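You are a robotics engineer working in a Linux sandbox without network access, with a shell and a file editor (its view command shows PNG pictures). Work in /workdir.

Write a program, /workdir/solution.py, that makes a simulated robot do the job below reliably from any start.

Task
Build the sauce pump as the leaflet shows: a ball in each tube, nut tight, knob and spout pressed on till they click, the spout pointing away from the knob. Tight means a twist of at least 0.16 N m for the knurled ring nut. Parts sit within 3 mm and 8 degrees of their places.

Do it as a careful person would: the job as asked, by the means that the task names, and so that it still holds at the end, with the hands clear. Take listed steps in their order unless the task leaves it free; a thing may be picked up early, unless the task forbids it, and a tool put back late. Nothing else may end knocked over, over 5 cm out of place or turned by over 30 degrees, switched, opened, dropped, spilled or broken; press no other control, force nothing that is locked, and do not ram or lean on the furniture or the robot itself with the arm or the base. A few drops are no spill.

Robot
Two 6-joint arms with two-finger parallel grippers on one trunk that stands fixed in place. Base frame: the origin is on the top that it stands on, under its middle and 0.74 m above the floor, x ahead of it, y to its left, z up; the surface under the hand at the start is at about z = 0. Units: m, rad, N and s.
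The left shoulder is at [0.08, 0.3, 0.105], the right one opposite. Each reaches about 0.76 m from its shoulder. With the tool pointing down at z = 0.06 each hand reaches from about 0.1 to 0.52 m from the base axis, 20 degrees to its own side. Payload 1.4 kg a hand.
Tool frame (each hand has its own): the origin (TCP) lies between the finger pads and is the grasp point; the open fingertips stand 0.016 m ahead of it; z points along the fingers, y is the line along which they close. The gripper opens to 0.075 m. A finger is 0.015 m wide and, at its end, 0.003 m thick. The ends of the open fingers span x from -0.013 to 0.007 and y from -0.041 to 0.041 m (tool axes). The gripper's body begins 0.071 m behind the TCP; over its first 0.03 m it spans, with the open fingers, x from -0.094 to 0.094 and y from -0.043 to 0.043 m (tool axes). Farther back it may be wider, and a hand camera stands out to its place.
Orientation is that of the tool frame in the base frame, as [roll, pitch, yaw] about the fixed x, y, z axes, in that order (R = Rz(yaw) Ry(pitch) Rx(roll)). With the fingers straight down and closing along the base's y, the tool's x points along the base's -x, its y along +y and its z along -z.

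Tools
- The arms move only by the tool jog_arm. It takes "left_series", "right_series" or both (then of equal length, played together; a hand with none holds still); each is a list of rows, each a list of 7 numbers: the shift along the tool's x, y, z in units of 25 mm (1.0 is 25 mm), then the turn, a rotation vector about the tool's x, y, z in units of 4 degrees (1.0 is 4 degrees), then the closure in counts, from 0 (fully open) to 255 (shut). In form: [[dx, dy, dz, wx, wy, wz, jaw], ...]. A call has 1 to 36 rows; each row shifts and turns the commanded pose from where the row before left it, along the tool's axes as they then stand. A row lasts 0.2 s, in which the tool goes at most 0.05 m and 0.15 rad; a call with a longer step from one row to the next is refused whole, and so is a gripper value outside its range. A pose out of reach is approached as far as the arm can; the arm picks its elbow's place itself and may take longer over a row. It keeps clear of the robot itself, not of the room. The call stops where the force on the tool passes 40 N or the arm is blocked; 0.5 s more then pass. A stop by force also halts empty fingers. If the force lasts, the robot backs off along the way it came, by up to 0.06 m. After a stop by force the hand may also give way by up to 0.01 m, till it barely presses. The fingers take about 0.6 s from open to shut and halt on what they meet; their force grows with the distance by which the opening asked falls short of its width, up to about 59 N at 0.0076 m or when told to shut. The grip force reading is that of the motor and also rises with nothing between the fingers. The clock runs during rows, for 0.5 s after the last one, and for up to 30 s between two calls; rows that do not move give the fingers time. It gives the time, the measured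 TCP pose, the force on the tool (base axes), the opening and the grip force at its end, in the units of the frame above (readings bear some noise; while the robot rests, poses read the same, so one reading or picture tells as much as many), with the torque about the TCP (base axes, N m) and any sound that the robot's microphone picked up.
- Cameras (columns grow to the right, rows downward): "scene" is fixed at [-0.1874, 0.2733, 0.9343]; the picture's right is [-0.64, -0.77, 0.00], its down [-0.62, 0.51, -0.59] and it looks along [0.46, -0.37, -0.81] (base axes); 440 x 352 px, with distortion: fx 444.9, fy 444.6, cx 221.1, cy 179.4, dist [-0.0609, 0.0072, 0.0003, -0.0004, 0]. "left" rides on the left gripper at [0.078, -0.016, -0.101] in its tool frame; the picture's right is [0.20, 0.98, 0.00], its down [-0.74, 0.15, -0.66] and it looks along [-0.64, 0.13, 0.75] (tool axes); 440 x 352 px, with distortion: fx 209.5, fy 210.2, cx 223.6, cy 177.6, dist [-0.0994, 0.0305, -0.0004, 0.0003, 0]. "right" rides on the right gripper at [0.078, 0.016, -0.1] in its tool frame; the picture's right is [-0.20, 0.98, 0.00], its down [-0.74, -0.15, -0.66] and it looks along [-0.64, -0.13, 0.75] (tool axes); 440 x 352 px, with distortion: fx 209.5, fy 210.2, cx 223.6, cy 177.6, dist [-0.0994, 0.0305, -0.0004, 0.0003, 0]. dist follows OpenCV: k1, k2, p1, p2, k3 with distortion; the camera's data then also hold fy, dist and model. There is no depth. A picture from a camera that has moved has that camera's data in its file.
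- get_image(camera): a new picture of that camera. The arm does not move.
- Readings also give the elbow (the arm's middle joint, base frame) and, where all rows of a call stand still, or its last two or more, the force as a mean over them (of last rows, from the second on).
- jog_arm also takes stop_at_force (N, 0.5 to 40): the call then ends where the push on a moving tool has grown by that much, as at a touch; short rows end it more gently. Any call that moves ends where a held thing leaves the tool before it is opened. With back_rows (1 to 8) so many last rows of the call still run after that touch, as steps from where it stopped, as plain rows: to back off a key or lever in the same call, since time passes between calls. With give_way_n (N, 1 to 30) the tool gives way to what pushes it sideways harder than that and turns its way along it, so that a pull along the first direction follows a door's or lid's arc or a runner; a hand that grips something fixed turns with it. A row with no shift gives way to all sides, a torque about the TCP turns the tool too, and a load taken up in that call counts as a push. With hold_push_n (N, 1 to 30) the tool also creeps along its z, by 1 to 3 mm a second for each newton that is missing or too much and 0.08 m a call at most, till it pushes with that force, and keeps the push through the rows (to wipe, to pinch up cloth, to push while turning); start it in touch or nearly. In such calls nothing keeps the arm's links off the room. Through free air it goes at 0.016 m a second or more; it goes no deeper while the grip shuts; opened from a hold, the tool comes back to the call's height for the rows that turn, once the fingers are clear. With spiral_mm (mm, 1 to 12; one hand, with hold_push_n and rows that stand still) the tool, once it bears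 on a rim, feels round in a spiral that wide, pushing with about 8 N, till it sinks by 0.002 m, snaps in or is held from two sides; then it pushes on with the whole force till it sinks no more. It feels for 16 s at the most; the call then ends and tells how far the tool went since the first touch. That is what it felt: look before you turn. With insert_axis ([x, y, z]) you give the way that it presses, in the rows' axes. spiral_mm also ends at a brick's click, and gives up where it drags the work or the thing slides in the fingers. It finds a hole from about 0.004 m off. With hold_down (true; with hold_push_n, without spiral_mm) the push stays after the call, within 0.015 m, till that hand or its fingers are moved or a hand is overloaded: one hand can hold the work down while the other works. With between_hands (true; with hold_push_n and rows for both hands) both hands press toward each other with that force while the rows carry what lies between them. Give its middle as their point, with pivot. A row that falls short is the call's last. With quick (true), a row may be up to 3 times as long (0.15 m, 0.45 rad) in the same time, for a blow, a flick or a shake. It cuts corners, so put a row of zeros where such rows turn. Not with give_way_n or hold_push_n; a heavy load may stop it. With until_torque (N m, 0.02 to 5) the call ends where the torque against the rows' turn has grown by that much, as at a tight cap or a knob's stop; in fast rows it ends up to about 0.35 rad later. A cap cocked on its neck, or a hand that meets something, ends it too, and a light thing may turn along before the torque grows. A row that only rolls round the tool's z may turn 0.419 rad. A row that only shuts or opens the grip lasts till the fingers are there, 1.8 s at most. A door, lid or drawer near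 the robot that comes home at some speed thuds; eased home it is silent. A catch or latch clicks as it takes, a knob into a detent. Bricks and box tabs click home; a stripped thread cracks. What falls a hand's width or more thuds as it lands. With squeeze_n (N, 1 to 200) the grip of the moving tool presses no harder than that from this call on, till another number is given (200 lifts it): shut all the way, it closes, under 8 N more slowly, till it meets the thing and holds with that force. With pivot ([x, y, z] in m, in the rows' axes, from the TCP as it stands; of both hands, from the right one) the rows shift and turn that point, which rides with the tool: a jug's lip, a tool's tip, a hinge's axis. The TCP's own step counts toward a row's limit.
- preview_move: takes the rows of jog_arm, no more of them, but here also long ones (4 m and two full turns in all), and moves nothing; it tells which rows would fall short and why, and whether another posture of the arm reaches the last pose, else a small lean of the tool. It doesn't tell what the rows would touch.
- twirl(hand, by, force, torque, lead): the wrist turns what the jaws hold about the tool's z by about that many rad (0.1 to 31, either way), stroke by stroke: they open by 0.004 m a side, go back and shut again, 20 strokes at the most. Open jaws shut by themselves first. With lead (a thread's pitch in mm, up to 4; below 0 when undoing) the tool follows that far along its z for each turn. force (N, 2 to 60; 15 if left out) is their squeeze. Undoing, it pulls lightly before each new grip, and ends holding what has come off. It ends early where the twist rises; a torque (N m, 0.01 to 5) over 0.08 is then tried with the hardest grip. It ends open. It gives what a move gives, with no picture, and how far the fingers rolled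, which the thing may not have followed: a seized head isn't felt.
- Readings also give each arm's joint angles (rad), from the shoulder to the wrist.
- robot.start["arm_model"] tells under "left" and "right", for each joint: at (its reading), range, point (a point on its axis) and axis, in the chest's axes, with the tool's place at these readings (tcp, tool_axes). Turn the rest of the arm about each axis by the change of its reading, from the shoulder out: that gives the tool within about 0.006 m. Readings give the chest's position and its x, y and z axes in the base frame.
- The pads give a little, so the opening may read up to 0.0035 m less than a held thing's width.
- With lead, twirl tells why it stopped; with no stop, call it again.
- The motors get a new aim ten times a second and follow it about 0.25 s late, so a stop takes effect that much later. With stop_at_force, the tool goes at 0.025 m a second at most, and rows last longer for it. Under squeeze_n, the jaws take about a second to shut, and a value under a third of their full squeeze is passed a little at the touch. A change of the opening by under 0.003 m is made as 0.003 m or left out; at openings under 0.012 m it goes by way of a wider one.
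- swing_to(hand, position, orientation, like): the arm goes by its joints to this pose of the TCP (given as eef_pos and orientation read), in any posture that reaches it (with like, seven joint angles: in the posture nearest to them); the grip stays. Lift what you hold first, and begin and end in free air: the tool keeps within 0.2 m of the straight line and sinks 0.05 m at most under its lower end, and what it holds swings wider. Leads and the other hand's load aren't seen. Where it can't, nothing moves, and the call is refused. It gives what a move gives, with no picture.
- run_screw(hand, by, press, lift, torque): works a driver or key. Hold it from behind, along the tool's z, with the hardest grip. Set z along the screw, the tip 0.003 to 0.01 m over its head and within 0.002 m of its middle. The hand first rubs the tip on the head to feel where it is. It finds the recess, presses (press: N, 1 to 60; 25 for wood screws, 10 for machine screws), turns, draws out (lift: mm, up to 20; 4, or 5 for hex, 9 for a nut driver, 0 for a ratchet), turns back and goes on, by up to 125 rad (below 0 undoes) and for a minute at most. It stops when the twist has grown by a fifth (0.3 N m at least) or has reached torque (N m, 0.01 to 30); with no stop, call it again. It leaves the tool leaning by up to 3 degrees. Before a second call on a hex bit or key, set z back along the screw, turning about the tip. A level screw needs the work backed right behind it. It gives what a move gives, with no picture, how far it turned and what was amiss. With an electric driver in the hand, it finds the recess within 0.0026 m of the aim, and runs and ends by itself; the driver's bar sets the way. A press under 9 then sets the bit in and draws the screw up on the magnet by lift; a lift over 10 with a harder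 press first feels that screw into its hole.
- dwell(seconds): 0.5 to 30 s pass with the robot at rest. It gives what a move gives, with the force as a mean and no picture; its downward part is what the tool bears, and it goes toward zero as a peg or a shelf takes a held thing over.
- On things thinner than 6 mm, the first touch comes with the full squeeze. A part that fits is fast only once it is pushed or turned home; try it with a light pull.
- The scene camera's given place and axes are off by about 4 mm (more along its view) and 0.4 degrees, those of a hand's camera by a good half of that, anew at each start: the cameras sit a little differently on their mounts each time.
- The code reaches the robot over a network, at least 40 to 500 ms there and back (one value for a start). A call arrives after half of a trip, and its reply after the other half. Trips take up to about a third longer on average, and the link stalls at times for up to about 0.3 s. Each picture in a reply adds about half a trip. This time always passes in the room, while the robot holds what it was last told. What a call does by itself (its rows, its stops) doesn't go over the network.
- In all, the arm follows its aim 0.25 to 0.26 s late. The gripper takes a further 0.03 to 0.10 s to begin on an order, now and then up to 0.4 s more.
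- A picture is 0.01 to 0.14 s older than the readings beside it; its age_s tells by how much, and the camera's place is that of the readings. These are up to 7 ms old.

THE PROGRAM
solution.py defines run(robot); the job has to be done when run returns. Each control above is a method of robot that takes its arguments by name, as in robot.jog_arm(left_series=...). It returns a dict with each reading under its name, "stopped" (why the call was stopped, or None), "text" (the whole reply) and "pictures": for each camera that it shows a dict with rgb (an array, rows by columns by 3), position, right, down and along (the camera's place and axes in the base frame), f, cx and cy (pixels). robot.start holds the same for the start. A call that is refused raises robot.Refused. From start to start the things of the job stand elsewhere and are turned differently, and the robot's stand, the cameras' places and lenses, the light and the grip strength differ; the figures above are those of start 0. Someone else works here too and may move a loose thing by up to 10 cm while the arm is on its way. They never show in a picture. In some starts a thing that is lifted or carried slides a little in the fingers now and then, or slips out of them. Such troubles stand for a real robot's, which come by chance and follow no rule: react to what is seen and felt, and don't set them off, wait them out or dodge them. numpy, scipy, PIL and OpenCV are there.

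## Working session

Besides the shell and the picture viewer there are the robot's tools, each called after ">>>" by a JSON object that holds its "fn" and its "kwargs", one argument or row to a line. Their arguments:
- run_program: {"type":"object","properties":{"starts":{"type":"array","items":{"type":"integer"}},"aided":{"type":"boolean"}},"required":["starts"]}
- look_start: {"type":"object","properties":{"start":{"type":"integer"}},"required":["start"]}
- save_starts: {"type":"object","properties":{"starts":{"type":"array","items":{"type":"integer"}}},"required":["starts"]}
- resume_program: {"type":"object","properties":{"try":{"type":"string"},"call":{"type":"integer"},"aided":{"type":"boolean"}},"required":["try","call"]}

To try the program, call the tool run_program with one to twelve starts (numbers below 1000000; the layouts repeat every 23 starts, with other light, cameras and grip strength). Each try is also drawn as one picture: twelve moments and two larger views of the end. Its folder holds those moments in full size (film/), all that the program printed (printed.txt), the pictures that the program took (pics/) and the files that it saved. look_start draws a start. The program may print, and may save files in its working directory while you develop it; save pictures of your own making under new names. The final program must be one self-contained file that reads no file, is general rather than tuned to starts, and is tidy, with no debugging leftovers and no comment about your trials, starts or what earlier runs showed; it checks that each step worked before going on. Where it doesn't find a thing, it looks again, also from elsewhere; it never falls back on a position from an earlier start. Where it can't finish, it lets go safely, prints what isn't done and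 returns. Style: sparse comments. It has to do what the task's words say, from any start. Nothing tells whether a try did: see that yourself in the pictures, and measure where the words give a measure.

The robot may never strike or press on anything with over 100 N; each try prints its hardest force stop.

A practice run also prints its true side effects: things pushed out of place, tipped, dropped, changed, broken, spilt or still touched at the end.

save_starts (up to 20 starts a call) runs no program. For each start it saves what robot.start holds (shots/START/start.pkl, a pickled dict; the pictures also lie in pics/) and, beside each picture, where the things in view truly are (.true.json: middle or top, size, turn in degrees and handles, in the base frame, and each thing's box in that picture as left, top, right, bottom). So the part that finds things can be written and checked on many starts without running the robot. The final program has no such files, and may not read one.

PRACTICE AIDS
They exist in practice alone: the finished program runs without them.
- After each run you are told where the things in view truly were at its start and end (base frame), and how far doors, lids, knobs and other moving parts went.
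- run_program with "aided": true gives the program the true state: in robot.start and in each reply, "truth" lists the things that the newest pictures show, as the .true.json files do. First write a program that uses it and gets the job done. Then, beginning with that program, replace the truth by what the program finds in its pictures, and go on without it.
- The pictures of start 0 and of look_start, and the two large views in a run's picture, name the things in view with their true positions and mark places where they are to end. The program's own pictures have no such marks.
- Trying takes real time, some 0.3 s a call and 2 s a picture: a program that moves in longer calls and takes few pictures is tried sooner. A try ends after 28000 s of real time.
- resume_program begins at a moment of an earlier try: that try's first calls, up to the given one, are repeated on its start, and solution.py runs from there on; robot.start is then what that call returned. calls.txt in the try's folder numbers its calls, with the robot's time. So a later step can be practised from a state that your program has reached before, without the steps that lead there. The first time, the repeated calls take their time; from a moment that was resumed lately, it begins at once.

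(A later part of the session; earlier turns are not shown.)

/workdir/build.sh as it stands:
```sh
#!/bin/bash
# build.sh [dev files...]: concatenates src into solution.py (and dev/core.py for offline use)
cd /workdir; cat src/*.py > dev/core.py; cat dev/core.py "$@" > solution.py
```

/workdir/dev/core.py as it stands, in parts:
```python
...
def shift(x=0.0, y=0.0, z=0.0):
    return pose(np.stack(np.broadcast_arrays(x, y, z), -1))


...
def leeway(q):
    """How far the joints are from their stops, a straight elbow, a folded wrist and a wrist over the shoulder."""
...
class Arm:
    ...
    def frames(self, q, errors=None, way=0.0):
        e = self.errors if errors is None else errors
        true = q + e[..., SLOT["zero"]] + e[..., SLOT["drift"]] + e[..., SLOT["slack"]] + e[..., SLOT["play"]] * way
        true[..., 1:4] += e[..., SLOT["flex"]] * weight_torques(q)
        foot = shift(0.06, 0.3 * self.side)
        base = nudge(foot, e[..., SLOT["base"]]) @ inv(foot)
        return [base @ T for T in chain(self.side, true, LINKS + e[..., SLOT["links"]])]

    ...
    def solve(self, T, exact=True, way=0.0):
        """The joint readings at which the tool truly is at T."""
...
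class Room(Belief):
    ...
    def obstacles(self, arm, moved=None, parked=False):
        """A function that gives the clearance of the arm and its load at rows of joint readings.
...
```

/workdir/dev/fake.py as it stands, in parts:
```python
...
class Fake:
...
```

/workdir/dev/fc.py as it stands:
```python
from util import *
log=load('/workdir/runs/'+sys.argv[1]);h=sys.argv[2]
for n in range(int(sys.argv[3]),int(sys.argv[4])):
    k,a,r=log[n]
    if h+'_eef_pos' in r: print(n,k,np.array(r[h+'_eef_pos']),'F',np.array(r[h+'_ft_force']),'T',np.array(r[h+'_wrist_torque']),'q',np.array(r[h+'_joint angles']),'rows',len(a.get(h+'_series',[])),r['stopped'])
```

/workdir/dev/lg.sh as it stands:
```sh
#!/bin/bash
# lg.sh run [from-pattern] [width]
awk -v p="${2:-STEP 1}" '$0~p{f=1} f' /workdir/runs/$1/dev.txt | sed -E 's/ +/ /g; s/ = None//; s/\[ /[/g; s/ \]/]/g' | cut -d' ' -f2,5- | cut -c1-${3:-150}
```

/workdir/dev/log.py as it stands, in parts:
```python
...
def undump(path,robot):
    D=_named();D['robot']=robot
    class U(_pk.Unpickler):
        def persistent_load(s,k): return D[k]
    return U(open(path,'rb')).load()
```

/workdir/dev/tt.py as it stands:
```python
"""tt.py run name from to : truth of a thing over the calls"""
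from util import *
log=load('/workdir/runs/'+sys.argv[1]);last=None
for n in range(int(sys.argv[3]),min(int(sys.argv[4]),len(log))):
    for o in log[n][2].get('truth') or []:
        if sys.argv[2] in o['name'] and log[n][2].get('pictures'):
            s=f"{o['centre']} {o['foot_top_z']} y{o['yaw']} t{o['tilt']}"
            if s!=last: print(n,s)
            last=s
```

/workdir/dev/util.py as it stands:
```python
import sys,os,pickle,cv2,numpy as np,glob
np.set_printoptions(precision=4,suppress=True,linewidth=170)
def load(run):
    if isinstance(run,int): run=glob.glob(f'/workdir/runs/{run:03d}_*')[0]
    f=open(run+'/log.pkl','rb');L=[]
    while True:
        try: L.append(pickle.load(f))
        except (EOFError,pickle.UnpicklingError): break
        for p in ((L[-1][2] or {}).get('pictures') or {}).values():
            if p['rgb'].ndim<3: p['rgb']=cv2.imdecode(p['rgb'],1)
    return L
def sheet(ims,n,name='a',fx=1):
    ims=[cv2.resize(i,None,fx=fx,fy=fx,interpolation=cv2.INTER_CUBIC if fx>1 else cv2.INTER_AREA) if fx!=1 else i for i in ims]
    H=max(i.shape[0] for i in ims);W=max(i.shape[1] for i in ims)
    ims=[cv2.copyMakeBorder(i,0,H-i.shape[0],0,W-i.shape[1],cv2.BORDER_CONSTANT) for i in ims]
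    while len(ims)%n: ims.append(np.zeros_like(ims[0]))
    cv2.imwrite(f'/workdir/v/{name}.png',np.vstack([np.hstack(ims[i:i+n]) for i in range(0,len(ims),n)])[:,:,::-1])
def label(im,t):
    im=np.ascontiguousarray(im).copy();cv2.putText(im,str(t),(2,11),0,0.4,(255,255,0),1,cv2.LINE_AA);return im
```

```bash
cd /workdir && cat src/70_room.py
```

```text
# ---------------------------------------------------------------- moving about

TRUNK = np.array([[0, 0, 0.01, 0.056], [0, 0, 0.035, 0.058], [0, 0, 0.07, 0.048]]
                 + [[0.022 - 0.3 * z, 0, z, 0.024] for z in np.arange(0.1, 0.66, 0.02)]
                 + [[-0.05, y * side, 0.02, 0.05] for y in (0.1, 0.15, 0.2, 0.25) for side in (-1, 1)]
                 + [[0.06, y + aside, 0.06 - 0.35 * abs(aside), 0.05] for y in (-0.3, 0.3) for aside in (-0.07, 0, 0.07)])
PARKING = (-0.4, 0, 0.4, 0.8)
TALLEST = 0.135


class Room(Belief):
    """Plans moves that keep clear of the things, the furniture and the robot."""

    def before_wall(self, P):
        """How far the points are in front of the leaflet's prop, behind which nothing is known."""
        room = np.ones(P.shape[:-1])
        for leaflet in self.all_of(LEAFLET):
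            room = 0.09 - (P - leaflet.T[:3, 3]) @ leaflet.T[:3, 1]
        return room

    def obstacles(self, arm, moved=None, parked=False):
        """A function that gives the clearance of the arm and its load at rows of joint readings.

        moved: other poses for some of the things, or None for those that are to be left out.
        parked: whether the other arm will have been parked by then.
        """
        poses = {t: t.T for t in self.things if t.hand is None} | (moved or {})
        points = [put(T, t.kind.points) for t, T in poses.items() if T is not None]
        tree = cKDTree(np.vstack(points + [[[0, 0, -1]]]), balanced_tree=False)
        other = self.other(arm)
        posture = self.stance(other, PARKING[0]) if parked and other.usable and not other.parked else other.q
        spheres, sizes, n = other.balls(posture, other.width)
        robot = np.vstack([TRUNK, np.c_[spheres, np.maximum(sizes, 0.01) + 0.03][np.r_[:n:9, n:len(sizes)]]])
        robot_tree = cKDTree(robot[:, :3])

        def clearance(q, opening=None, load=None, floor=0.0, tips=0.0):
            """floor: a height to stay above. tips: how much nearer to the ground the fingers may come."""
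            centres, radii, fingers = arm.balls(q, max(arm.width, arm.opening()) if opening is None else opening)
            is_finger = np.arange(len(radii)) < fingers
            radii = radii + 0.005 * ~is_finger + 0.002 * (is_finger & (radii > 0.006))
            upper_arm = size(centres[:, -7:, None] - centres[:, None, [0, fingers // 2, -19, -15]]).min(1)
            shoulder = size(centres[:, :-14] - centres[:, -7:-6]) - radii[:-14] - 0.05
            folded = np.minimum((upper_arm - [0.08, 0.08, 0.08, 0.1]).min(1), shoulder.min(1))
            height = centres[..., 2] - np.maximum(self.ground(centres) - tips * is_finger, np.c_[floor] - tips)
            if load is not None:
                carried = put(arm.frames(q)[3], load)
                centres, radii = np.concatenate([carried, centres], 1), np.r_[np.full(len(load), 0.002), radii]
                height = np.c_[carried[..., 2] - 0.5 * np.c_[floor], height]
            room = np.minimum(tree.query(centres, distance_upper_bound=0.08)[0], self.before_wall(centres))
            far, i = robot_tree.query(centres[:, :-7], 2, distance_upper_bound=0.15)
            far = (far - np.r_[robot[:, 3], 0][i]).min(2) - 0.008
            room[:, :-7] = np.minimum(room[:, :-7], np.minimum(far, height[:, :-7]))
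            return np.minimum((room - radii).min(1), folded)

        return clearance

    def route(self, arm, goal):
        """The corners of a short free way through random postures. Away from its ends it stays above all parts."""
        clearance, load = self.obstacles(arm), arm.load()
        nodes = ends = np.array([arm.goal, goal])
        at_ends, tools = clearance(ends, load=load) - 0.002, arm.frames(ends)[3]
        lowest = put(tools, np.zeros((1, 3)) if load is None else load)[..., 2].min(1)

        def margins(q):
            """The clearance at each of the joint readings, unless their nearness to an end excuses it."""
            away = size((arm.frames(q)[3][:, None, :3, 3] - tools[:, :3, 3])[..., :2])
            room = clearance(q, load=load, floor=np.clip((lowest - 0.1 + 1.2 * away).min(1), 0, TALLEST - 0.01))
            room[room >= (at_ends + 0.15 * size((q[:, None] - ends) * SWEEP)).min(1)] = np.inf
            return np.where(leeway(q) > min(0.02, leeway(ends).min() - 0.01), room, -1)

        def least(a, b):
            q = np.linspace(a, b, int(size((b - a) * SWEEP) / 0.012) + 4)
            rough = margins(q[np.r_[2:len(q):7, -3]]).min()
            return rough if rough < 0.008 else margins(q).min()

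        tested = {}
        for stray, margin in ((0, 0.018), (0.12, 0.018), (0.25, 0.015), (0.45, 0.012), (0.3, 0.009), (0.8, 0.009), (0.2, 0.004)):
            mix = np.clip(RANDOM.uniform(-0.4, 1.4, (90, 1)), 0, 1)
            q = ends[0] + mix * (ends[1] - ends[0]) + stray * RANDOM.normal([0, -0.9, 0, 0, 0, 0], 0.7, (90, 6))
            if not stray:
                leaned = ends[:, None] - np.outer([0.12, 0.25, 0.45], [0, 1, 0, -0.2, 0, 0])
                steps = np.array([0.03, 0.07, 0.12])
                backed = np.hstack([shift(z=steps) @ tools[:, None], tools[:, None] @ shift(z=-steps[:2])])
                q = np.hstack([leaned, arm.solve(backed)]).reshape(-1, 6)
                q = q[np.isfinite(q).all(1)]
            nodes = np.vstack([nodes, q[margins(q) > margin][:18]])
            cost = size((nodes[:, None] - nodes) * SWEEP) + 0.03
            for (a, b), room in tested.items():
                cost[a, b] = cost[b, a] = cost[a, b] * (room > margin)
            for _ in range(130):
                before, way = dijkstra(cost, indices=0, return_predecessors=True)[1], [1]
                if before[1] < 0:
                    break
                while way[0]:
                    way.insert(0, before[way[0]])
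                for a, b in sorted(zip(way, way[1:]), key=min):
                    if (a, b) not in tested:
                        tested[a, b] = least(nodes[a], nodes[b])
                    if tested[a, b] <= margin:
                        cost[a, b] = cost[b, a] = 0
                        break
                else:
                    return nodes[way]
        raise Trouble(f"the {arm.name} arm finds no free way")

    def travel(self, arm, goal, settle=False):
        arm.aim_known &= abs(arm.bias).max() < 0.025
        arm.synchronise()
        corners, path = self.route(arm, goal), []
        speed = 1.0 if arm.held is None else 0.7
        for a, b in zip(corners, corners[1:]):
            rows = int(max(size((b - a) * SWEEP) / 0.05, size(b - a) / 0.15) / speed) + 1
            t = np.linspace(0, 1, rows + 2)[1:]
            path.append(a + np.outer(t - np.sin(2 * np.pi * t) / 14, b - a))
        arm.parked, arm.bias = False, arm.bias / 2
        arm.trail = []
        try:
            arm.drive(np.vstack(path), settle=settle)
        finally:
            arm.trail = [arm.goal[None]]
        arm.synchronise()

    def park(self, arm):
        if arm.usable and not arm.parked:
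            q = np.array([self.stance(arm, heading) for heading in PARKING])
            self.travel(arm, q[self.first_clear(arm, q, 0.03) or 0])
            arm.parked = True

    def outlooks(self, arm, targets, near, far, n=1500):
        """Random joint readings that put one of the targets into the clear part of the picture, and the cameras."""
        targets = targets[RANDOM.integers(len(targets), size=n)]
        heading = np.arctan2(targets[:, 1] - 0.3 * arm.side, targets[:, 0] - 0.06)
        a = RANDOM.uniform([-0.7, 1.6, -1, -2], [0.7, 3.3, 1, 2], (n, 4)).T
        camera = about(2, heading + a[0]) @ about(1, a[1]) @ about(0, a[2]) @ about(2, a[3]) @ arm.eye()
        spot = unit(RANDOM.uniform([-0.3, -0.6, 1], [0.3, -0.35, 1], (n, 3))) * RANDOM.uniform(near, far, (n, 1))
        camera[:, :3, 3] = targets - (camera[:, :3, :3] @ spot[..., None])[..., 0]
        q = arm.solve(camera @ inv(arm.eye()), exact=False)
        good = leeway(q) > 0.06
        return q[good], camera[good]

    def first_clear(self, arm, q, margin, floor=0.0):
        """The index of the first of the joint readings that has this margin, with the other arm parked."""
        clearance = self.obstacles(arm, parked=True)
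        for first in range(0, min(len(q), 200), 20):
            good = np.flatnonzero(clearance(q[first:first + 20], load=arm.load(), floor=floor) > margin)
            if len(good):
                return first + good[0]
        return None

    def stance(self, arm, heading, tilt=0.45, reach=0.2, height=0.25):
        """A posture with the hand drawn in over the arm's foot; a positive heading is toward the middle."""
        T = shift(0.06, 0.3 * arm.side) @ about(2, -arm.side * heading) @ shift(reach, 0, height) @ about(1, np.pi - tilt)
        return joints(arm.side, T)
```

```bash
cd /workdir && ./build.sh; dev/lg.sh 049_start373 "STEP 12" 200 | awk '$1>=555' | head -16; dev/py fc.py 049_start373 left 543 566; dev/py fc.py 049_start373 right 540 566; dev/py tt.py 049_start373 crock 530 570
```

```text
555 look left spout = True croc+62 spou+44/0.4mm P62 held T[13.7 0.1 5.9]l104y90
555 plan spout seat 20 = (left T[0.1 2.3 14.8]l104y90 . 0.000 seat 5) T[0.1 2.3 14.8]l104y90
555 > lower left seat 5
558 look left spout = True leaf+76 coll+32 spou+43/0.5mm P22 held T[14. 0.1 5.6]l105y90
558 !! lower the crock has moved
558 TROUBLE the crock has moved
560 > look_over crock T[349.1 -185.7 -0.1]l0y120
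563 look right crock leaf+93 boar+58 knob+70 lid+55 body+43 plun+42 nut+51 coll+37 P50
563 > locate crock . (. 0.130)
563 best_guess crock . crock (. 0.130) . = (0.075 0.303 T[263.7 -228.3 -1.4]l0y120 0)
565 look right None leaf+93 P28
565 best_guess crock . crock (. 0.130) . = (0.000 0.000 None 0.000)
567 look right None leaf+97 croc+43 P43
567 best_guess crock . crock (. 0.130) . = (0.000 0.000 None 0.000)
569 look right None leaf+85 boar+76 P30
569 best_guess crock . crock (. 0.130) . = (0.000 0.000 None 0.000)
544 jog_arm [0.2439 0.3777 0.248 ] F [-0.5  0.6  0.1] T [ 0.   -0.01  0.  ] q [-0.401 -0.38   0.     1.632  1.445  1.567 -0.002] rows 0 None
545 jog_arm [0.204  0.018  0.0659] F [ 0.  -0.8  2.4] T [0.1  0.08 0.03] q [ 1.496  0.155  0.     2.086  0.873  2.103 -1.487] rows 36 None
546 jog_arm [0.2039 0.018  0.0659] F [0.6 0.  2.3] T [0.03 0.04 0.02] q [ 1.496  0.155  0.     2.086  0.873  2.103 -1.487] rows 1 None
548 jog_arm [0.2182 0.0136 0.0424] F [-0.3  2.6 -1.3] T [-0.06 -0.03  0.02] q [ 1.443  0.197  0.     2.133  0.737  2.087 -1.543] rows 13 None
550 jog_arm [0.2305 0.0167 0.0232] F [-0.1  2.   0.3] T [-0.04 -0.01 -0.05] q [ 1.401  0.232  0.     2.182  0.634  2.087 -1.599] rows 12 None
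551 jog_arm [0.2304 0.0143 0.0247] F [ 0.   2.3 -1.4] T [-0.05  0.04  0.01] q [ 1.403  0.232  0.     2.173  0.635  2.087 -1.592] rows 9 None
553 jog_arm [0.2307 0.0145 0.0247] F [ 0.2  2.2 -0.7] T [-0.05 -0.04  0.05] q [ 1.401  0.232  0.     2.173  0.637  2.087 -1.592] rows 2 None
554 jog_arm [0.2306 0.0146 0.0524] F [ 0.5  1.3 -3.5] T [-0.07 -0.02 -0.01] q [ 1.403  0.18   0.     2.112  0.757  2.089 -1.592] rows 5 None
556 jog_arm [ 0.3246 -0.1505  0.1913] F [-3.4  6.7 -3. ] T [-0.06 -0.04 -0.1 ] q [ 1.082  0.148  0.     2.037 -0.447  1.719  0.063] rows 36 None
557 jog_arm [ 0.3249 -0.1504  0.1914] F [-2.5  4.1 -0.8] T [ 0.01 -0.02 -0.04] q [ 1.08   0.147  0.     2.037 -0.447  1.719  0.063] rows 1 None
559 jog_arm [ 0.325  -0.1503  0.1917] F [-2.  3. -2.] T [-0.05  0.01 -0.02] q [ 1.08   0.147  0.     2.037 -0.447  1.719  0.063] rows 2 None
560 jog_arm [ 0.3251 -0.1503  0.1917] F [-1.3  2.3 -2.1] T [-0.02  0.02  0.  ] q [ 1.08   0.147  0.     2.037 -0.447  1.719  0.063] rows 0 None
561 jog_arm [0.2444 0.3786 0.2511] F [ 1.1 -2.1 -1.6] T [ 0.06 -0.01  0.01] q [-0.4   -0.382  0.     1.621  1.445  1.569 -0.014] rows 29 None
562 jog_arm [0.2444 0.3787 0.2512] F [ 1.   0.6 -2. ] T [ 0.07 -0.03 -0.04] q [-0.4   -0.382  0.     1.621  1.445  1.569 -0.014] rows 0 None
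564 jog_arm [0.2443 0.3788 0.2514] F [ 1.2  0.2 -1.5] T [ 0.06  0.01 -0.06] q [-0.401 -0.382  0.     1.621  1.445  1.569 -0.014] rows 0 None
540 dwell [0.2287 0.0436 0.0371] F [-0.4  1.2  0.9] T [-0.05  0.01  0.02] q [1.094 0.323 0.    1.792 0.771 1.742 0.993] rows 0 None
541 jog_arm [0.2283 0.044  0.037 ] F [ 0.1 -1.4 -0.1] T [ 0.01 -0.02  0.05] q [1.094 0.325 0.    1.792 0.771 1.744 0.997] rows 1 None
542 jog_arm [0.2145 0.0401 0.0787] F [ 0.8 -0.8 -2.7] T [0.05 0.03 0.07] q [1.122 0.265 0.    1.698 0.942 1.744 1.028] rows 6 None
544 jog_arm [ 0.2443 -0.3791  0.2495] F [ 0.5  2.  -1.1] T [-0.1  -0.04 -0.06] q [-0.403 -0.38   0.     1.628  1.442  1.569 -0.009] rows 21 None
545 jog_arm [ 0.2442 -0.3793  0.2498] F [ 1.8  0.4 -1.1] T [-0.06 -0.05 -0.05] q [-0.405 -0.38   0.     1.627  1.442  1.569 -0.009] rows 0 None
546 jog_arm [ 0.2442 -0.3793  0.2499] F [ 1.   1.8 -1.3] T [-0.05 -0.07 -0.04] q [-0.405 -0.38   0.     1.627  1.442  1.569 -0.009] rows 0 None
548 jog_arm [ 0.2442 -0.3793  0.25  ] F [ 2.   1.8 -0.3] T [-0.02 -0.04 -0.07] q [-0.405 -0.38   0.     1.627  1.442  1.569 -0.009] rows 0 None
550 jog_arm [ 0.2444 -0.3794  0.2501] F [ 1.   0.4 -0.5] T [-0.02 -0.02 -0.04] q [-0.405 -0.38   0.     1.627  1.442  1.569 -0.009] rows 0 None
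551 jog_arm [ 0.2444 -0.3794  0.2502] F [ 1.2  0.9 -0.2] T [-0.09 -0.01 -0.06] q [-0.405 -0.38   0.     1.625  1.442  1.569 -0.009] rows 0 None
553 jog_arm [ 0.2444 -0.3794  0.2503] F [ 1.1  0.8 -0.8] T [-0.02 -0.01 -0.06] q [-0.405 -0.38   0.     1.625  1.442  1.569 -0.009] rows 0 None
554 jog_arm [ 0.2444 -0.3794  0.2503] F [ 0.7  0.5 -0.6] T [-0.05 -0.03 -0.05] q [-0.405 -0.38   0.     1.625  1.442  1.569 -0.009] rows 0 None
556 jog_arm [ 0.2443 -0.3795  0.2506] F [ 0.1  1.1 -0.7] T [-0.08  0.02 -0.07] q [-0.407 -0.382  0.     1.625  1.443  1.569 -0.01 ] rows 0 None
557 jog_arm [ 0.2443 -0.3795  0.2506] F [1.1 1.1 0. ] T [-0.09 -0.01 -0.07] q [-0.407 -0.382  0.     1.625  1.443  1.569 -0.01 ] rows 0 None
559 jog_arm [ 0.2443 -0.3795  0.2506] F [ 1.   1.  -1.3] T [-0.06 -0.07 -0.05] q [-0.407 -0.382  0.     1.625  1.443  1.569 -0.01 ] rows 0 None
560 jog_arm [ 0.2445 -0.3793  0.2502] F [-0.1  2.  -2.3] T [-0.08  0.    0.  ] q [-0.405 -0.38   0.     1.625  1.442  1.569 -0.007] rows 2 None
561 jog_arm [ 0.2446 -0.3792  0.2502] F [ 0.5  1.4 -0.1] T [-0.03  0.   -0.05] q [-0.403 -0.38   0.     1.625  1.442  1.571 -0.007] rows 0 None
562 jog_arm [ 0.2909 -0.2488  0.2325] F [-0.2 -0.8  1.4] T [-0.05  0.04 -0.04] q [ 0.037 -0.3    0.     1.676  1.342  1.189 -0.497] rows 11 None
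564 jog_arm [ 0.3191 -0.1507  0.1931] F [-4.  -1.7 -3.5] T [ 0.04 -0.05  0.03] q [ 0.227 -0.003  0.     1.635  1.285  1.218  0.796] rows 15 None
530 [0.354, -0.182, 0.055] [0.0, 0.11] y-60.0 t0
```

```bash
cd /workdir && dev/lg.sh 049_start368 "STEP 12" 185 | tail -32; echo; dev/lg.sh 049_start372 "STEP 5" 185 | grep -v "> sink" | head -48; dev/py tt.py 049_start372 plunger 170 260
```

```text
564 > inspect spout
564 > look_over spout T[348.7 -64.1 119.7]l0y93
564 !! look_over the right arm finds no free way
564 TROUBLE the right arm finds no free way
564 > inspect spout
564 > look_over spout T[348.7 -64.1 119.7]l0y93
564 !! look_over the right arm finds no free way
564 TROUBLE the right arm finds no free way
564 > inspect spout
564 > look_over spout T[348.7 -64.1 119.7]l0y93
564 !! look_over the right arm finds no free way
564 TROUBLE the right arm finds no free way
564 > inspect spout
564 > look_over spout T[348.7 -64.1 119.7]l0y93
564 !! look_over the right arm finds no free way
564 TROUBLE the right arm finds no free way
564 > inspect spout
564 > look_over spout T[348.7 -64.1 119.7]l0y93
564 !! look_over the right arm finds no free way
564 TROUBLE the right arm finds no free way
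564 > inspect spout
564 > look_over spout T[348.7 -64.1 119.7]l0y93
564 !! look_over the right arm finds no free way
564 TROUBLE the right arm finds no free way
564 > inspect spout
564 > look_over spout T[348.7 -64.1 119.7]l0y93
564 !! look_over the right arm finds no free way
564 TROUBLE the right arm finds no free way
564 > inspect spout
564 > look_over spout T[348.7 -64.1 119.7]l0y93
564 !! look_over the right arm finds no free way
564 TROUBLE the right arm finds no free way

162 ==== STEP 5 plunger
165 plan plunger seat 6 = (right T[0. 1.7 101.]l150y90 . 0.032 seat 2) T[0. 1.7 101.]l150y90
165 > pick right plunger T[0. 1.7 101.]l150y90 . 0.032
167 look right plunger = True leaf+96 lid+44 plun+54/0.3mm P0
167 reconsider plunger = False
169 reach T[365.7 88.5 120.1]l150y-119 0.002 miss [0. -0.1 -1.4] bias [1. -0. -7. 2. -2. -1.]
170 look right plunger = True leaf+95 lid+45 plun+51/0.2mm P0
173 reach T[371.1 98.1 101.1]l150y-119 0.001 miss [-0.5 -0.7 0.3] bias [-1. -3. 3. -5. -1. -0.]
174 look right plunger = True leaf+96 lid+42 plun+59/0.2mm P0
175 set_jaw 0 200 w 10.5
177 look right plunger = True leaf+97 lid+44 plun+36/17.2mm P0 held T[64.4 3.1 81.]l141y91
177 plan plunger seat 20 = (right T[0.2 0.3 103.6]l141y91 . 0.000 seat 2) T[0.2 0.3 103.6]l141y91
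177 > lower right seat 2
179 look right plunger leaf+90 knob+59 lid+35 P22 held T[64.4 3.2 81.]l141y91
179 REFIT crock 0.22>0.81 [1.9 1.7 0. 0. -0. -0.1]
183 reach T[338.2 -121.9 247.2]l141y-152 0.001 miss [0.2 0.2 -0.6] bias [-2. -1. 2. 25. -4. -3.]
184 look right plunger leaf+91 croc+75 knob+59 lid+40 body+38 spou+46 P52 held T[64.4 3.2 81.]l141y91
184 height right seat 2 = 0.047
185 height right seat 2 = 0.036
185 sink right seat 2 0.035 0.003 = True
185 height right seat 2 = 0.036
186 height right seat 2 = 0.026
187 height right seat 2 = 0.025
188 wiggle right T[337.6 -122.7 223.7]l141y-152 0.002 0 0 2
188 height right seat 2 = 0.017
189 height right seat 2 = 0.002
190 height right seat 2 = -0.000
190 sink right seat 2 0 0.006 = True
190 > release right 0.024
191 set_jaw 0.024 w 24.5
193 look right plunger leaf+90 boar+68 croc+53 knob+53 lid+47 body+43 spou+39 P41
193 presence . plunger . = -0.167
193 > look_over plunger T[338. -123.1 90.6]l0y117
195 look right plunger leaf+92 croc+63 body+52 nut+54 P49
195 presence . plunger . = -0.248
195 TROUBLE the plunger is not in its place
196 > look_over plunger T[337.5 -123.2 90.6]l0y117
198 look right plunger leaf+95 croc+73 lid+46 body+49 nut+59 coll+74 P60
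198 > locate plunger . (. 0.130)
198 best_guess plunger . plunger (. 0.130) . = (0.000 0.000 None 0.000)
200 look right None leaf+95 croc+47 knob+56 lid+51 body+42 coll+58 P45
200 best_guess plunger . plunger (. 0.130) . = (0.000 0.000 None 0.000)
202 look right None leaf+79 boar+61 knob+52 lid+34 body+33 nut+46 coll+63 spou+28 P28
202 best_guess plunger . plunger (. 0.130) . = (0.000 0.000 None 0.000)
205 look left None boar+61 croc+39 knob+63 body+50 nut+59 spou+38 P43
205 best_guess plunger . plunger (. 0.130) . = (0.000 0.000 None 0.000)
207 look left None boar+62 croc+46 knob+55 body+41 nut+60 spou+36 P44
207 best_guess plunger . plunger (. 0.169) . = (0.000 0.000 None 0.000)
170 [0.372, 0.101, 0.058] [0.0, 0.115] y-39.0 t0
177 [0.374, 0.101, 0.069] [0.012, 0.127] y-44.0 t0
179 [0.354, -0.111, 0.192] [0.132, 0.251] y-77.0 t11
184 [0.355, -0.115, 0.183] [0.123, 0.242] y-78.0 t15
193 [0.359, -0.106, 0.083] [0.024, 0.142] y-80.0 t7
```

```bash
cd /workdir && for n in knob crock; do dev/py tt.py 049_start373 $n 540 740 | head -8; done; dev/lg.sh 049_start373 "STEP 12" 150 | awk '$1>=569' | grep -vE "best_guess.*None 0.000" | head -40; K=crock,lid,knob,spout dev/py pn.py 049_start373 555 558 563 567; cp /tmp/cs.png /tmp/a.png; K=plunger,body dev/py pn.py 049_start372 174 177 179 184; python3 -c "
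from PIL import Image
a,b=Image.open('/tmp/a.png'),Image.open('/tmp/cs.png');c=Image.new('RGB',(a.width,a.height+b.height));c.paste(a,(0,0));c.paste(b,(0,a.height));c.save('/tmp/ab.png')"
```

```text
543 [0.368, -0.208, 0.209] [0.193, 0.225] y-45.0 t0
565 [0.369, -0.205, 0.209] [0.193, 0.226] y-45.0 t2
567 [0.425, -0.198, 0.206] [0.183, 0.229] y-11.0 t17
569 [0.368, -0.208, 0.209] [0.193, 0.225] y39.0 t0
571 [0.41, -0.141, 0.21] [0.184, 0.235] y-25.0 t26
573 [0.414, -0.184, 0.207] [0.183, 0.23] y-28.0 t16
575 [0.413, -0.217, 0.206] [0.183, 0.228] y-12.0 t17
579 [0.432, -0.206, 0.202] [0.179, 0.226] y-14.0 t22
543 [0.354, -0.182, 0.055] [0.0, 0.11] y-60.0 t0
575 [0.356, -0.182, 0.055] [0.0, 0.11] y-61.0 t0
585 [0.321, 0.001, 0.055] [0.0, 0.11] y55.0 t0
619 [0.32, 0.0, 0.055] [0.0, 0.11] y54.0 t0
648 [0.319, 0.002, 0.055] [0.0, 0.11] y55.0 t0
674 [0.316, 0.004, 0.055] [0.0, 0.11] y56.0 t0
680 [0.316, 0.003, 0.055] [0.0, 0.11] y56.0 t0
699 [0.315, 0.005, 0.055] [0.0, 0.11] y55.0 t0
569 look right None leaf+85 boar+76 P30
571 look right None leaf+90 boar+69 croc+39 P39
571 best_guess crock . crock (. 0.169) . = (0.024 0.352 T[349.5 -185.6 2.4]l0y-60 0)
573 look right None croc+50 P50
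575 look right None leaf+76 boar+63 P19
577 look right None boar+69 P0
579 look right None croc+40 P40
581 look right None boar+80 P0
583 look right None boar+77 P0
585 look right None P0
587 look right None boar+73 P0
587 !! locate the crock is not to be found
587 TROUBLE the crock is not to be found
590 look left spout = True spou+31/0.2mm P0 held T[14. 0.1 5.4]l105y90
590 REFIT spout 0.31>0.46 [0.1 -0.2 -0.2 0.4 -2.1 -0.7]
590 > lower left spare 142
593 look left spout = True spou+43/0.6mm P0 held T[14.4 -0. 4.8]l106y89
594 reach T[271.4 415.2 45.6]l149y104 0.002 miss [0.5 0.6 -0.] bias [0. 0. -0. 0. 0. 0.]
595 look left spout = True spou+41/0.1mm P0 held T[14.4 -0. 4.6]l106y89
596 reach T[271.4 415.2 24.5]l149y104 0.002 miss [1.1 0.7 0.6] bias [0. 0. -0. 0. 0. 0.]
597 look left spout = True spou+41/0.1mm P0 held T[14.4 -0.1 4.5]l106y89
597 REFIT spout 0.41>0.51 [1.1 0.2 -1.4 2.1 -2. 1.2]
597 > sink left spare 142 0 0.003
597 height left spare 142 = 0.006
598 height left spare 142 = 0.003
598 sink left spare 142 0 0.003 = True
598 > sink left spare 142 0 0.006
598 height left spare 142 = 0.003
599 height left spare 142 = 0.001
599 sink left spare 142 0 0.006 = True
599 > release left 0.034
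600 set_jaw 0.034 w 34.5
602 set_jaw 0.050 w 50.5
604 look left spout = True spou+62/4.9mm P0
604 plan spout seat 6 = (left T[-0.3 2.6 15.9]l112y97 . 0.050 seat 6) T[-0.3 2.6 15.9]l112y97
604 > pick left spout T[-0.3 2.6 15.9]l112y97 . 0.050
606 look left spout = True spou+53/0.2mm P0
606 reconsider spout = False
608 reach T[276.5 404.1 42.8]l148y103 0.002 miss [-1. 0.2 -0.4] bias [-1. -0. -4. 1. 1. -5.]
609 REFIT spout 0.46>0.74 [-0.6 0.9 -4.2 -3.2 -1. 0.2]
```

View /tmp/ab.png

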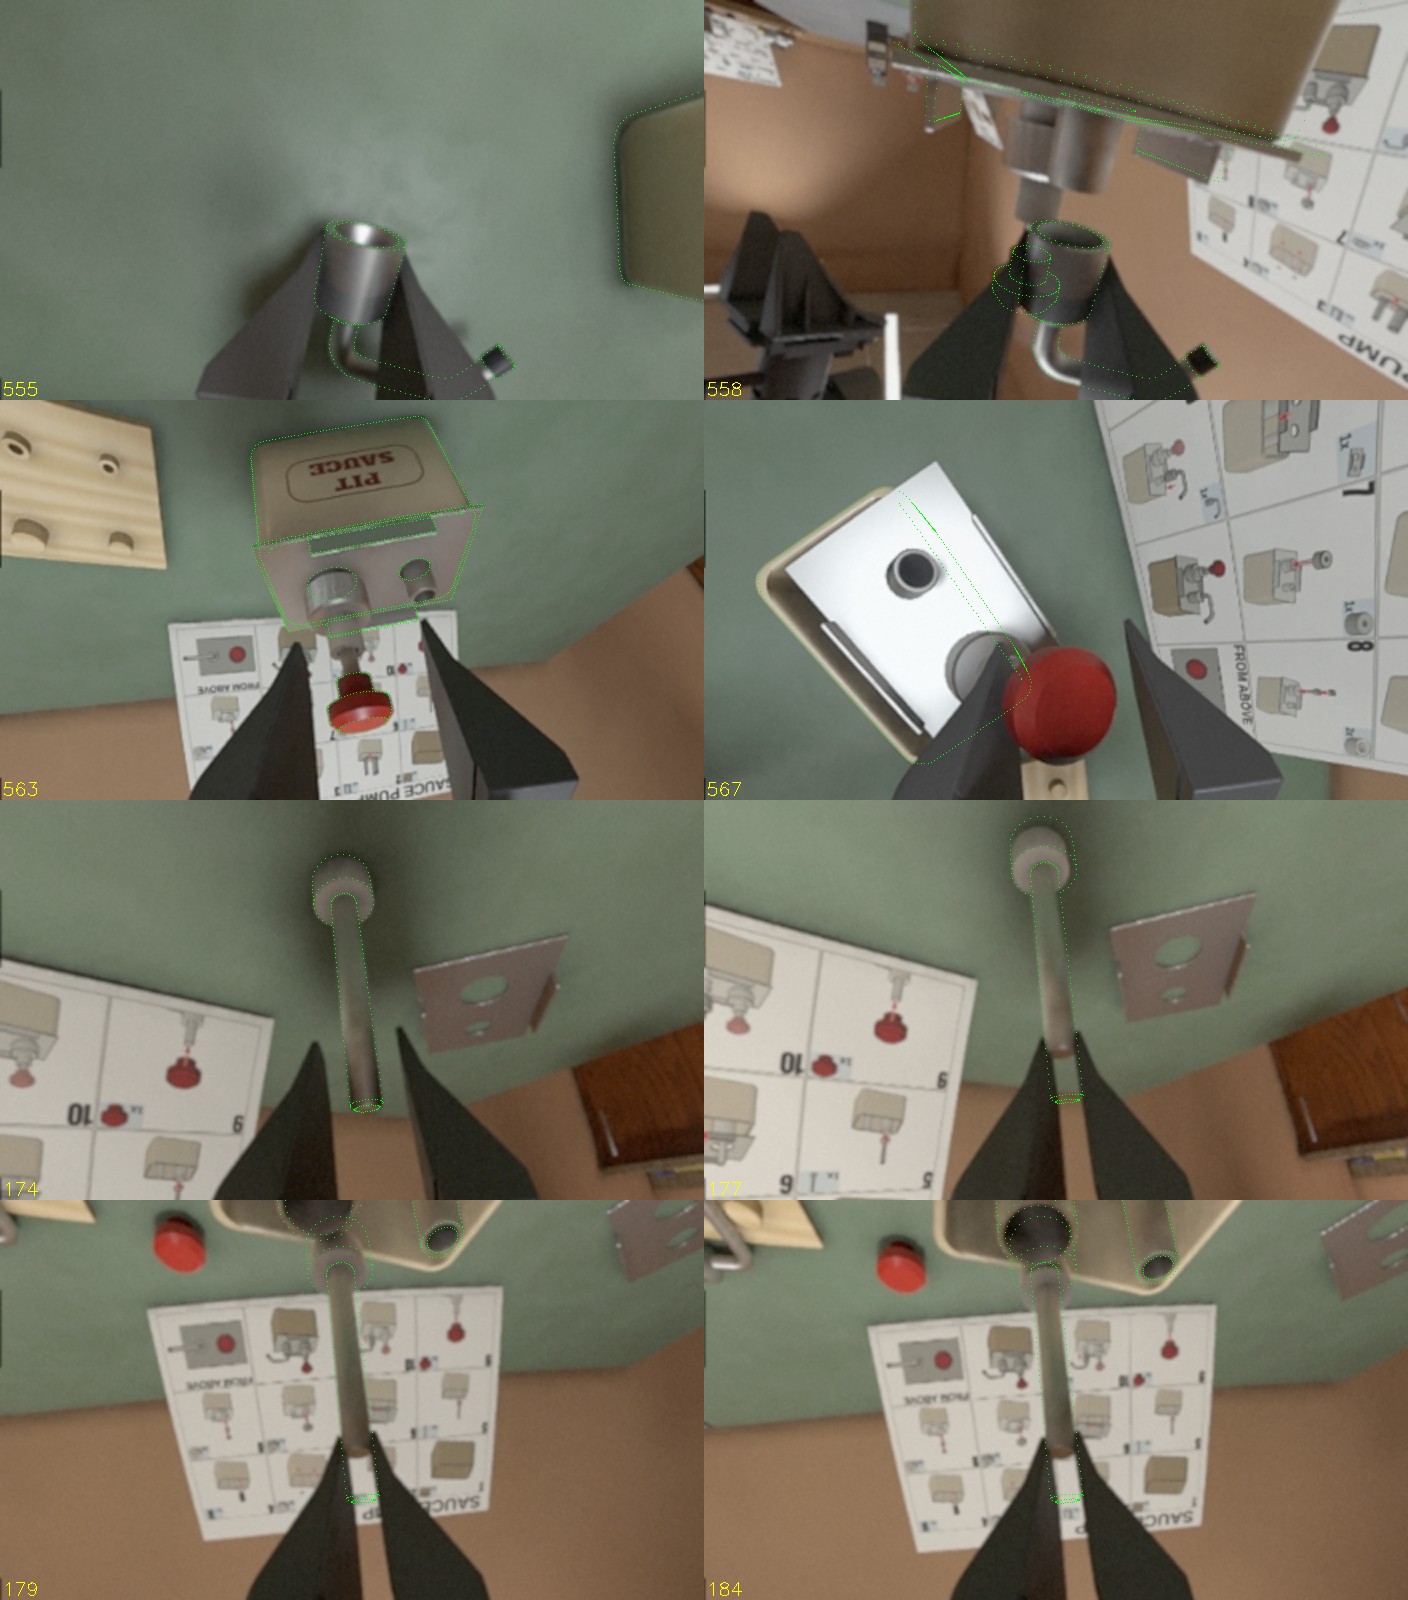

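```bash
cd /workdir && dev/lg.sh 049_start368 "STEP 12" 170 | awk '$1>=545' | head -24; dev/py fc.py 049_start368 right 556 566; cat > dev/kp.py <<'P'
from rp import *
from fake import Fake
j=undump('/workdir/runs/049_start368/trouble564.pkl',Fake(368%23));a=j.arms[1]
print(a.q.round(3),a.goal.round(3),leeway(a.goal),a.parked,j.arms[0].parked,a.trail)
for skip in [None]+j.things:
    print(skip and skip.kind.name,(j.obstacles(a,{skip:None} if skip else None)(a.goal[None])*1000).round(1),end='; ')
T=a.frames(a.goal)[3];print(T.round(3))
for d in ([0,0,.01],[0,0,.03],[0,0,.07]):
    q=a.solve(np.array([shift(*d)@T,T@shift(z=-d[2])]));print(d,leeway(q).round(3),(j.obstacles(a)(q)*1000).round(1))
P
dev/py kp.py
```

```text
547 reach T[337.3 -64.6 157.8]l89y9 0.001 miss [0.1 0.5 -1.6] bias [-0. -5. -1. 3. 1. -5.]
548 look right spout = True leaf+95 croc+35 knob+57 lid+42 plun+48 coll+62 spou+63/0.1mm P41 held T[15.5 -0.2 12.]l89y90
552 reach T[337.6 -64.5 157.7]l89y8 0.001 miss [0.7 0.4 0.8] bias [2. -4. 1. 4. 4. -4.]
553 look right spout = True leaf+95 croc+33 knob+64 lid+47 plun+56 coll+63 spou+62/0.1mm P46 held T[15.5 -0.2 11.9]l89y90
557 reach T[337.7 -64.5 157.7]l89y7 0.001 miss [-0.5 -1. -0.6] bias [1. -2. -1. -4. 3. -7.]
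558 look right spout = True leaf+95 croc+39 knob+56 lid+48 plun+48 coll+65 spou+63/0.1mm P48 held T[15.5 -0.2 11.9]l89y90
558 > sink right seat 12 0.009 0.003
558 height right seat 12 = 0.023
559 height right seat 12 = 0.013
560 wiggle right T[337.8 -64.6 148.8]l89y7 0.002 0 0 2
560 height right seat 12 = 0.004
560 sink right seat 12 0.009 0.003 = True
560 > sink right seat 12 0 0.006
560 height right seat 12 = 0.004
561 height right seat 12 = 0.003
561 sink right seat 12 0 0.006 = True
561 > release right 0.040
562 set_jaw 0.040 w 39.7
564 look right spout = True leaf+92 croc+50 lid+60 coll+55 spou+54/1.9mm P56
564 presence . spout . = 0.254
564 > inspect spout
564 > look_over spout T[348.7 -64.1 119.7]l0y93
564 !! look_over the right arm finds no free way
564 TROUBLE the right arm finds no free way
556 jog_arm [ 0.3289 -0.0663  0.1697] F [ 1.1  2.7 -3.6] T [ 0.07 -0.04 -0.05] q [ 1.134 -0.182  0.     2.677 -0.981  2.641  0.047] rows 9 None
557 jog_arm [ 0.3286 -0.0641  0.1713] F [ 0.3  0.4 -0.9] T [ 0.07 -0.02 -0.03] q [ 1.14  -0.175  0.     2.672 -0.993  2.648  0.044] rows 9 None
559 jog_arm [ 0.3294 -0.0646  0.1623] F [0.  0.8 0.3] T [-0.03 -0.01 -0.04] q [ 1.136 -0.138  0.     2.693 -1.052  2.644  0.044] rows 7 None
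560 jog_arm [ 0.3269 -0.0664  0.1534] F [ 0.   0.2 -0.4] T [-0.07  0.07 -0.04] q [ 1.14  -0.14   0.     2.705 -1.021  2.637  0.04 ] rows 10 None
561 jog_arm [ 0.3273 -0.0649  0.152 ] F [-0.6 -1.8 -0.4] T [ 0.02 -0.02  0.  ] q [ 1.143 -0.101  0.     2.719 -1.115  2.649  0.044] rows 7 None
562 jog_arm [ 0.3274 -0.0648  0.152 ] F [-0.5 -2.4  1.3] T [-0.07  0.    0.01] q [ 1.141 -0.101  0.     2.719 -1.117  2.648  0.044] rows 1 None
563 jog_arm [ 0.2868 -0.0689  0.1438] F [1.6 3.  0.2] T [-0.02  0.03  0.02] q [ 1.299 -0.159  0.     2.787 -1.103  2.801  0.038] rows 5 None
[ 1.304 -0.167  2.785 -1.091  2.805  0.041] [ 1.296 -0.164  2.783 -1.111  2.8    0.043] 0.005610405628494075 False True []
None [3.]; leaflet [3.]; board [3.]; crock [3.]; knob [3.]; lid [19.1]; body [3.]; plunger [3.]; nut [3.]; collar [3.]; collar [3.]; spout [3.]; [[ 0.02  -0.068  0.998  0.298]
 [ 0.001  0.998  0.068 -0.068]
 [-1.     0.     0.02   0.135]
 [ 0.     0.     0.     1.   ]]
[0, 0, 0.01] [ 0.006 -0.037] [12.9  3.8]
[0, 0, 0.03] [ 0.008 -0.125] [27.8 17.9]
[0, 0, 0.07] [ 0.011 -0.312] [33.4 20.6]Traceback (most recent call last):
  File "/workdir/dev/fc.py", line 4, in <module>
    k,a,r=log[n]
          ~~~^^^
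IndexError: list index out of range
```

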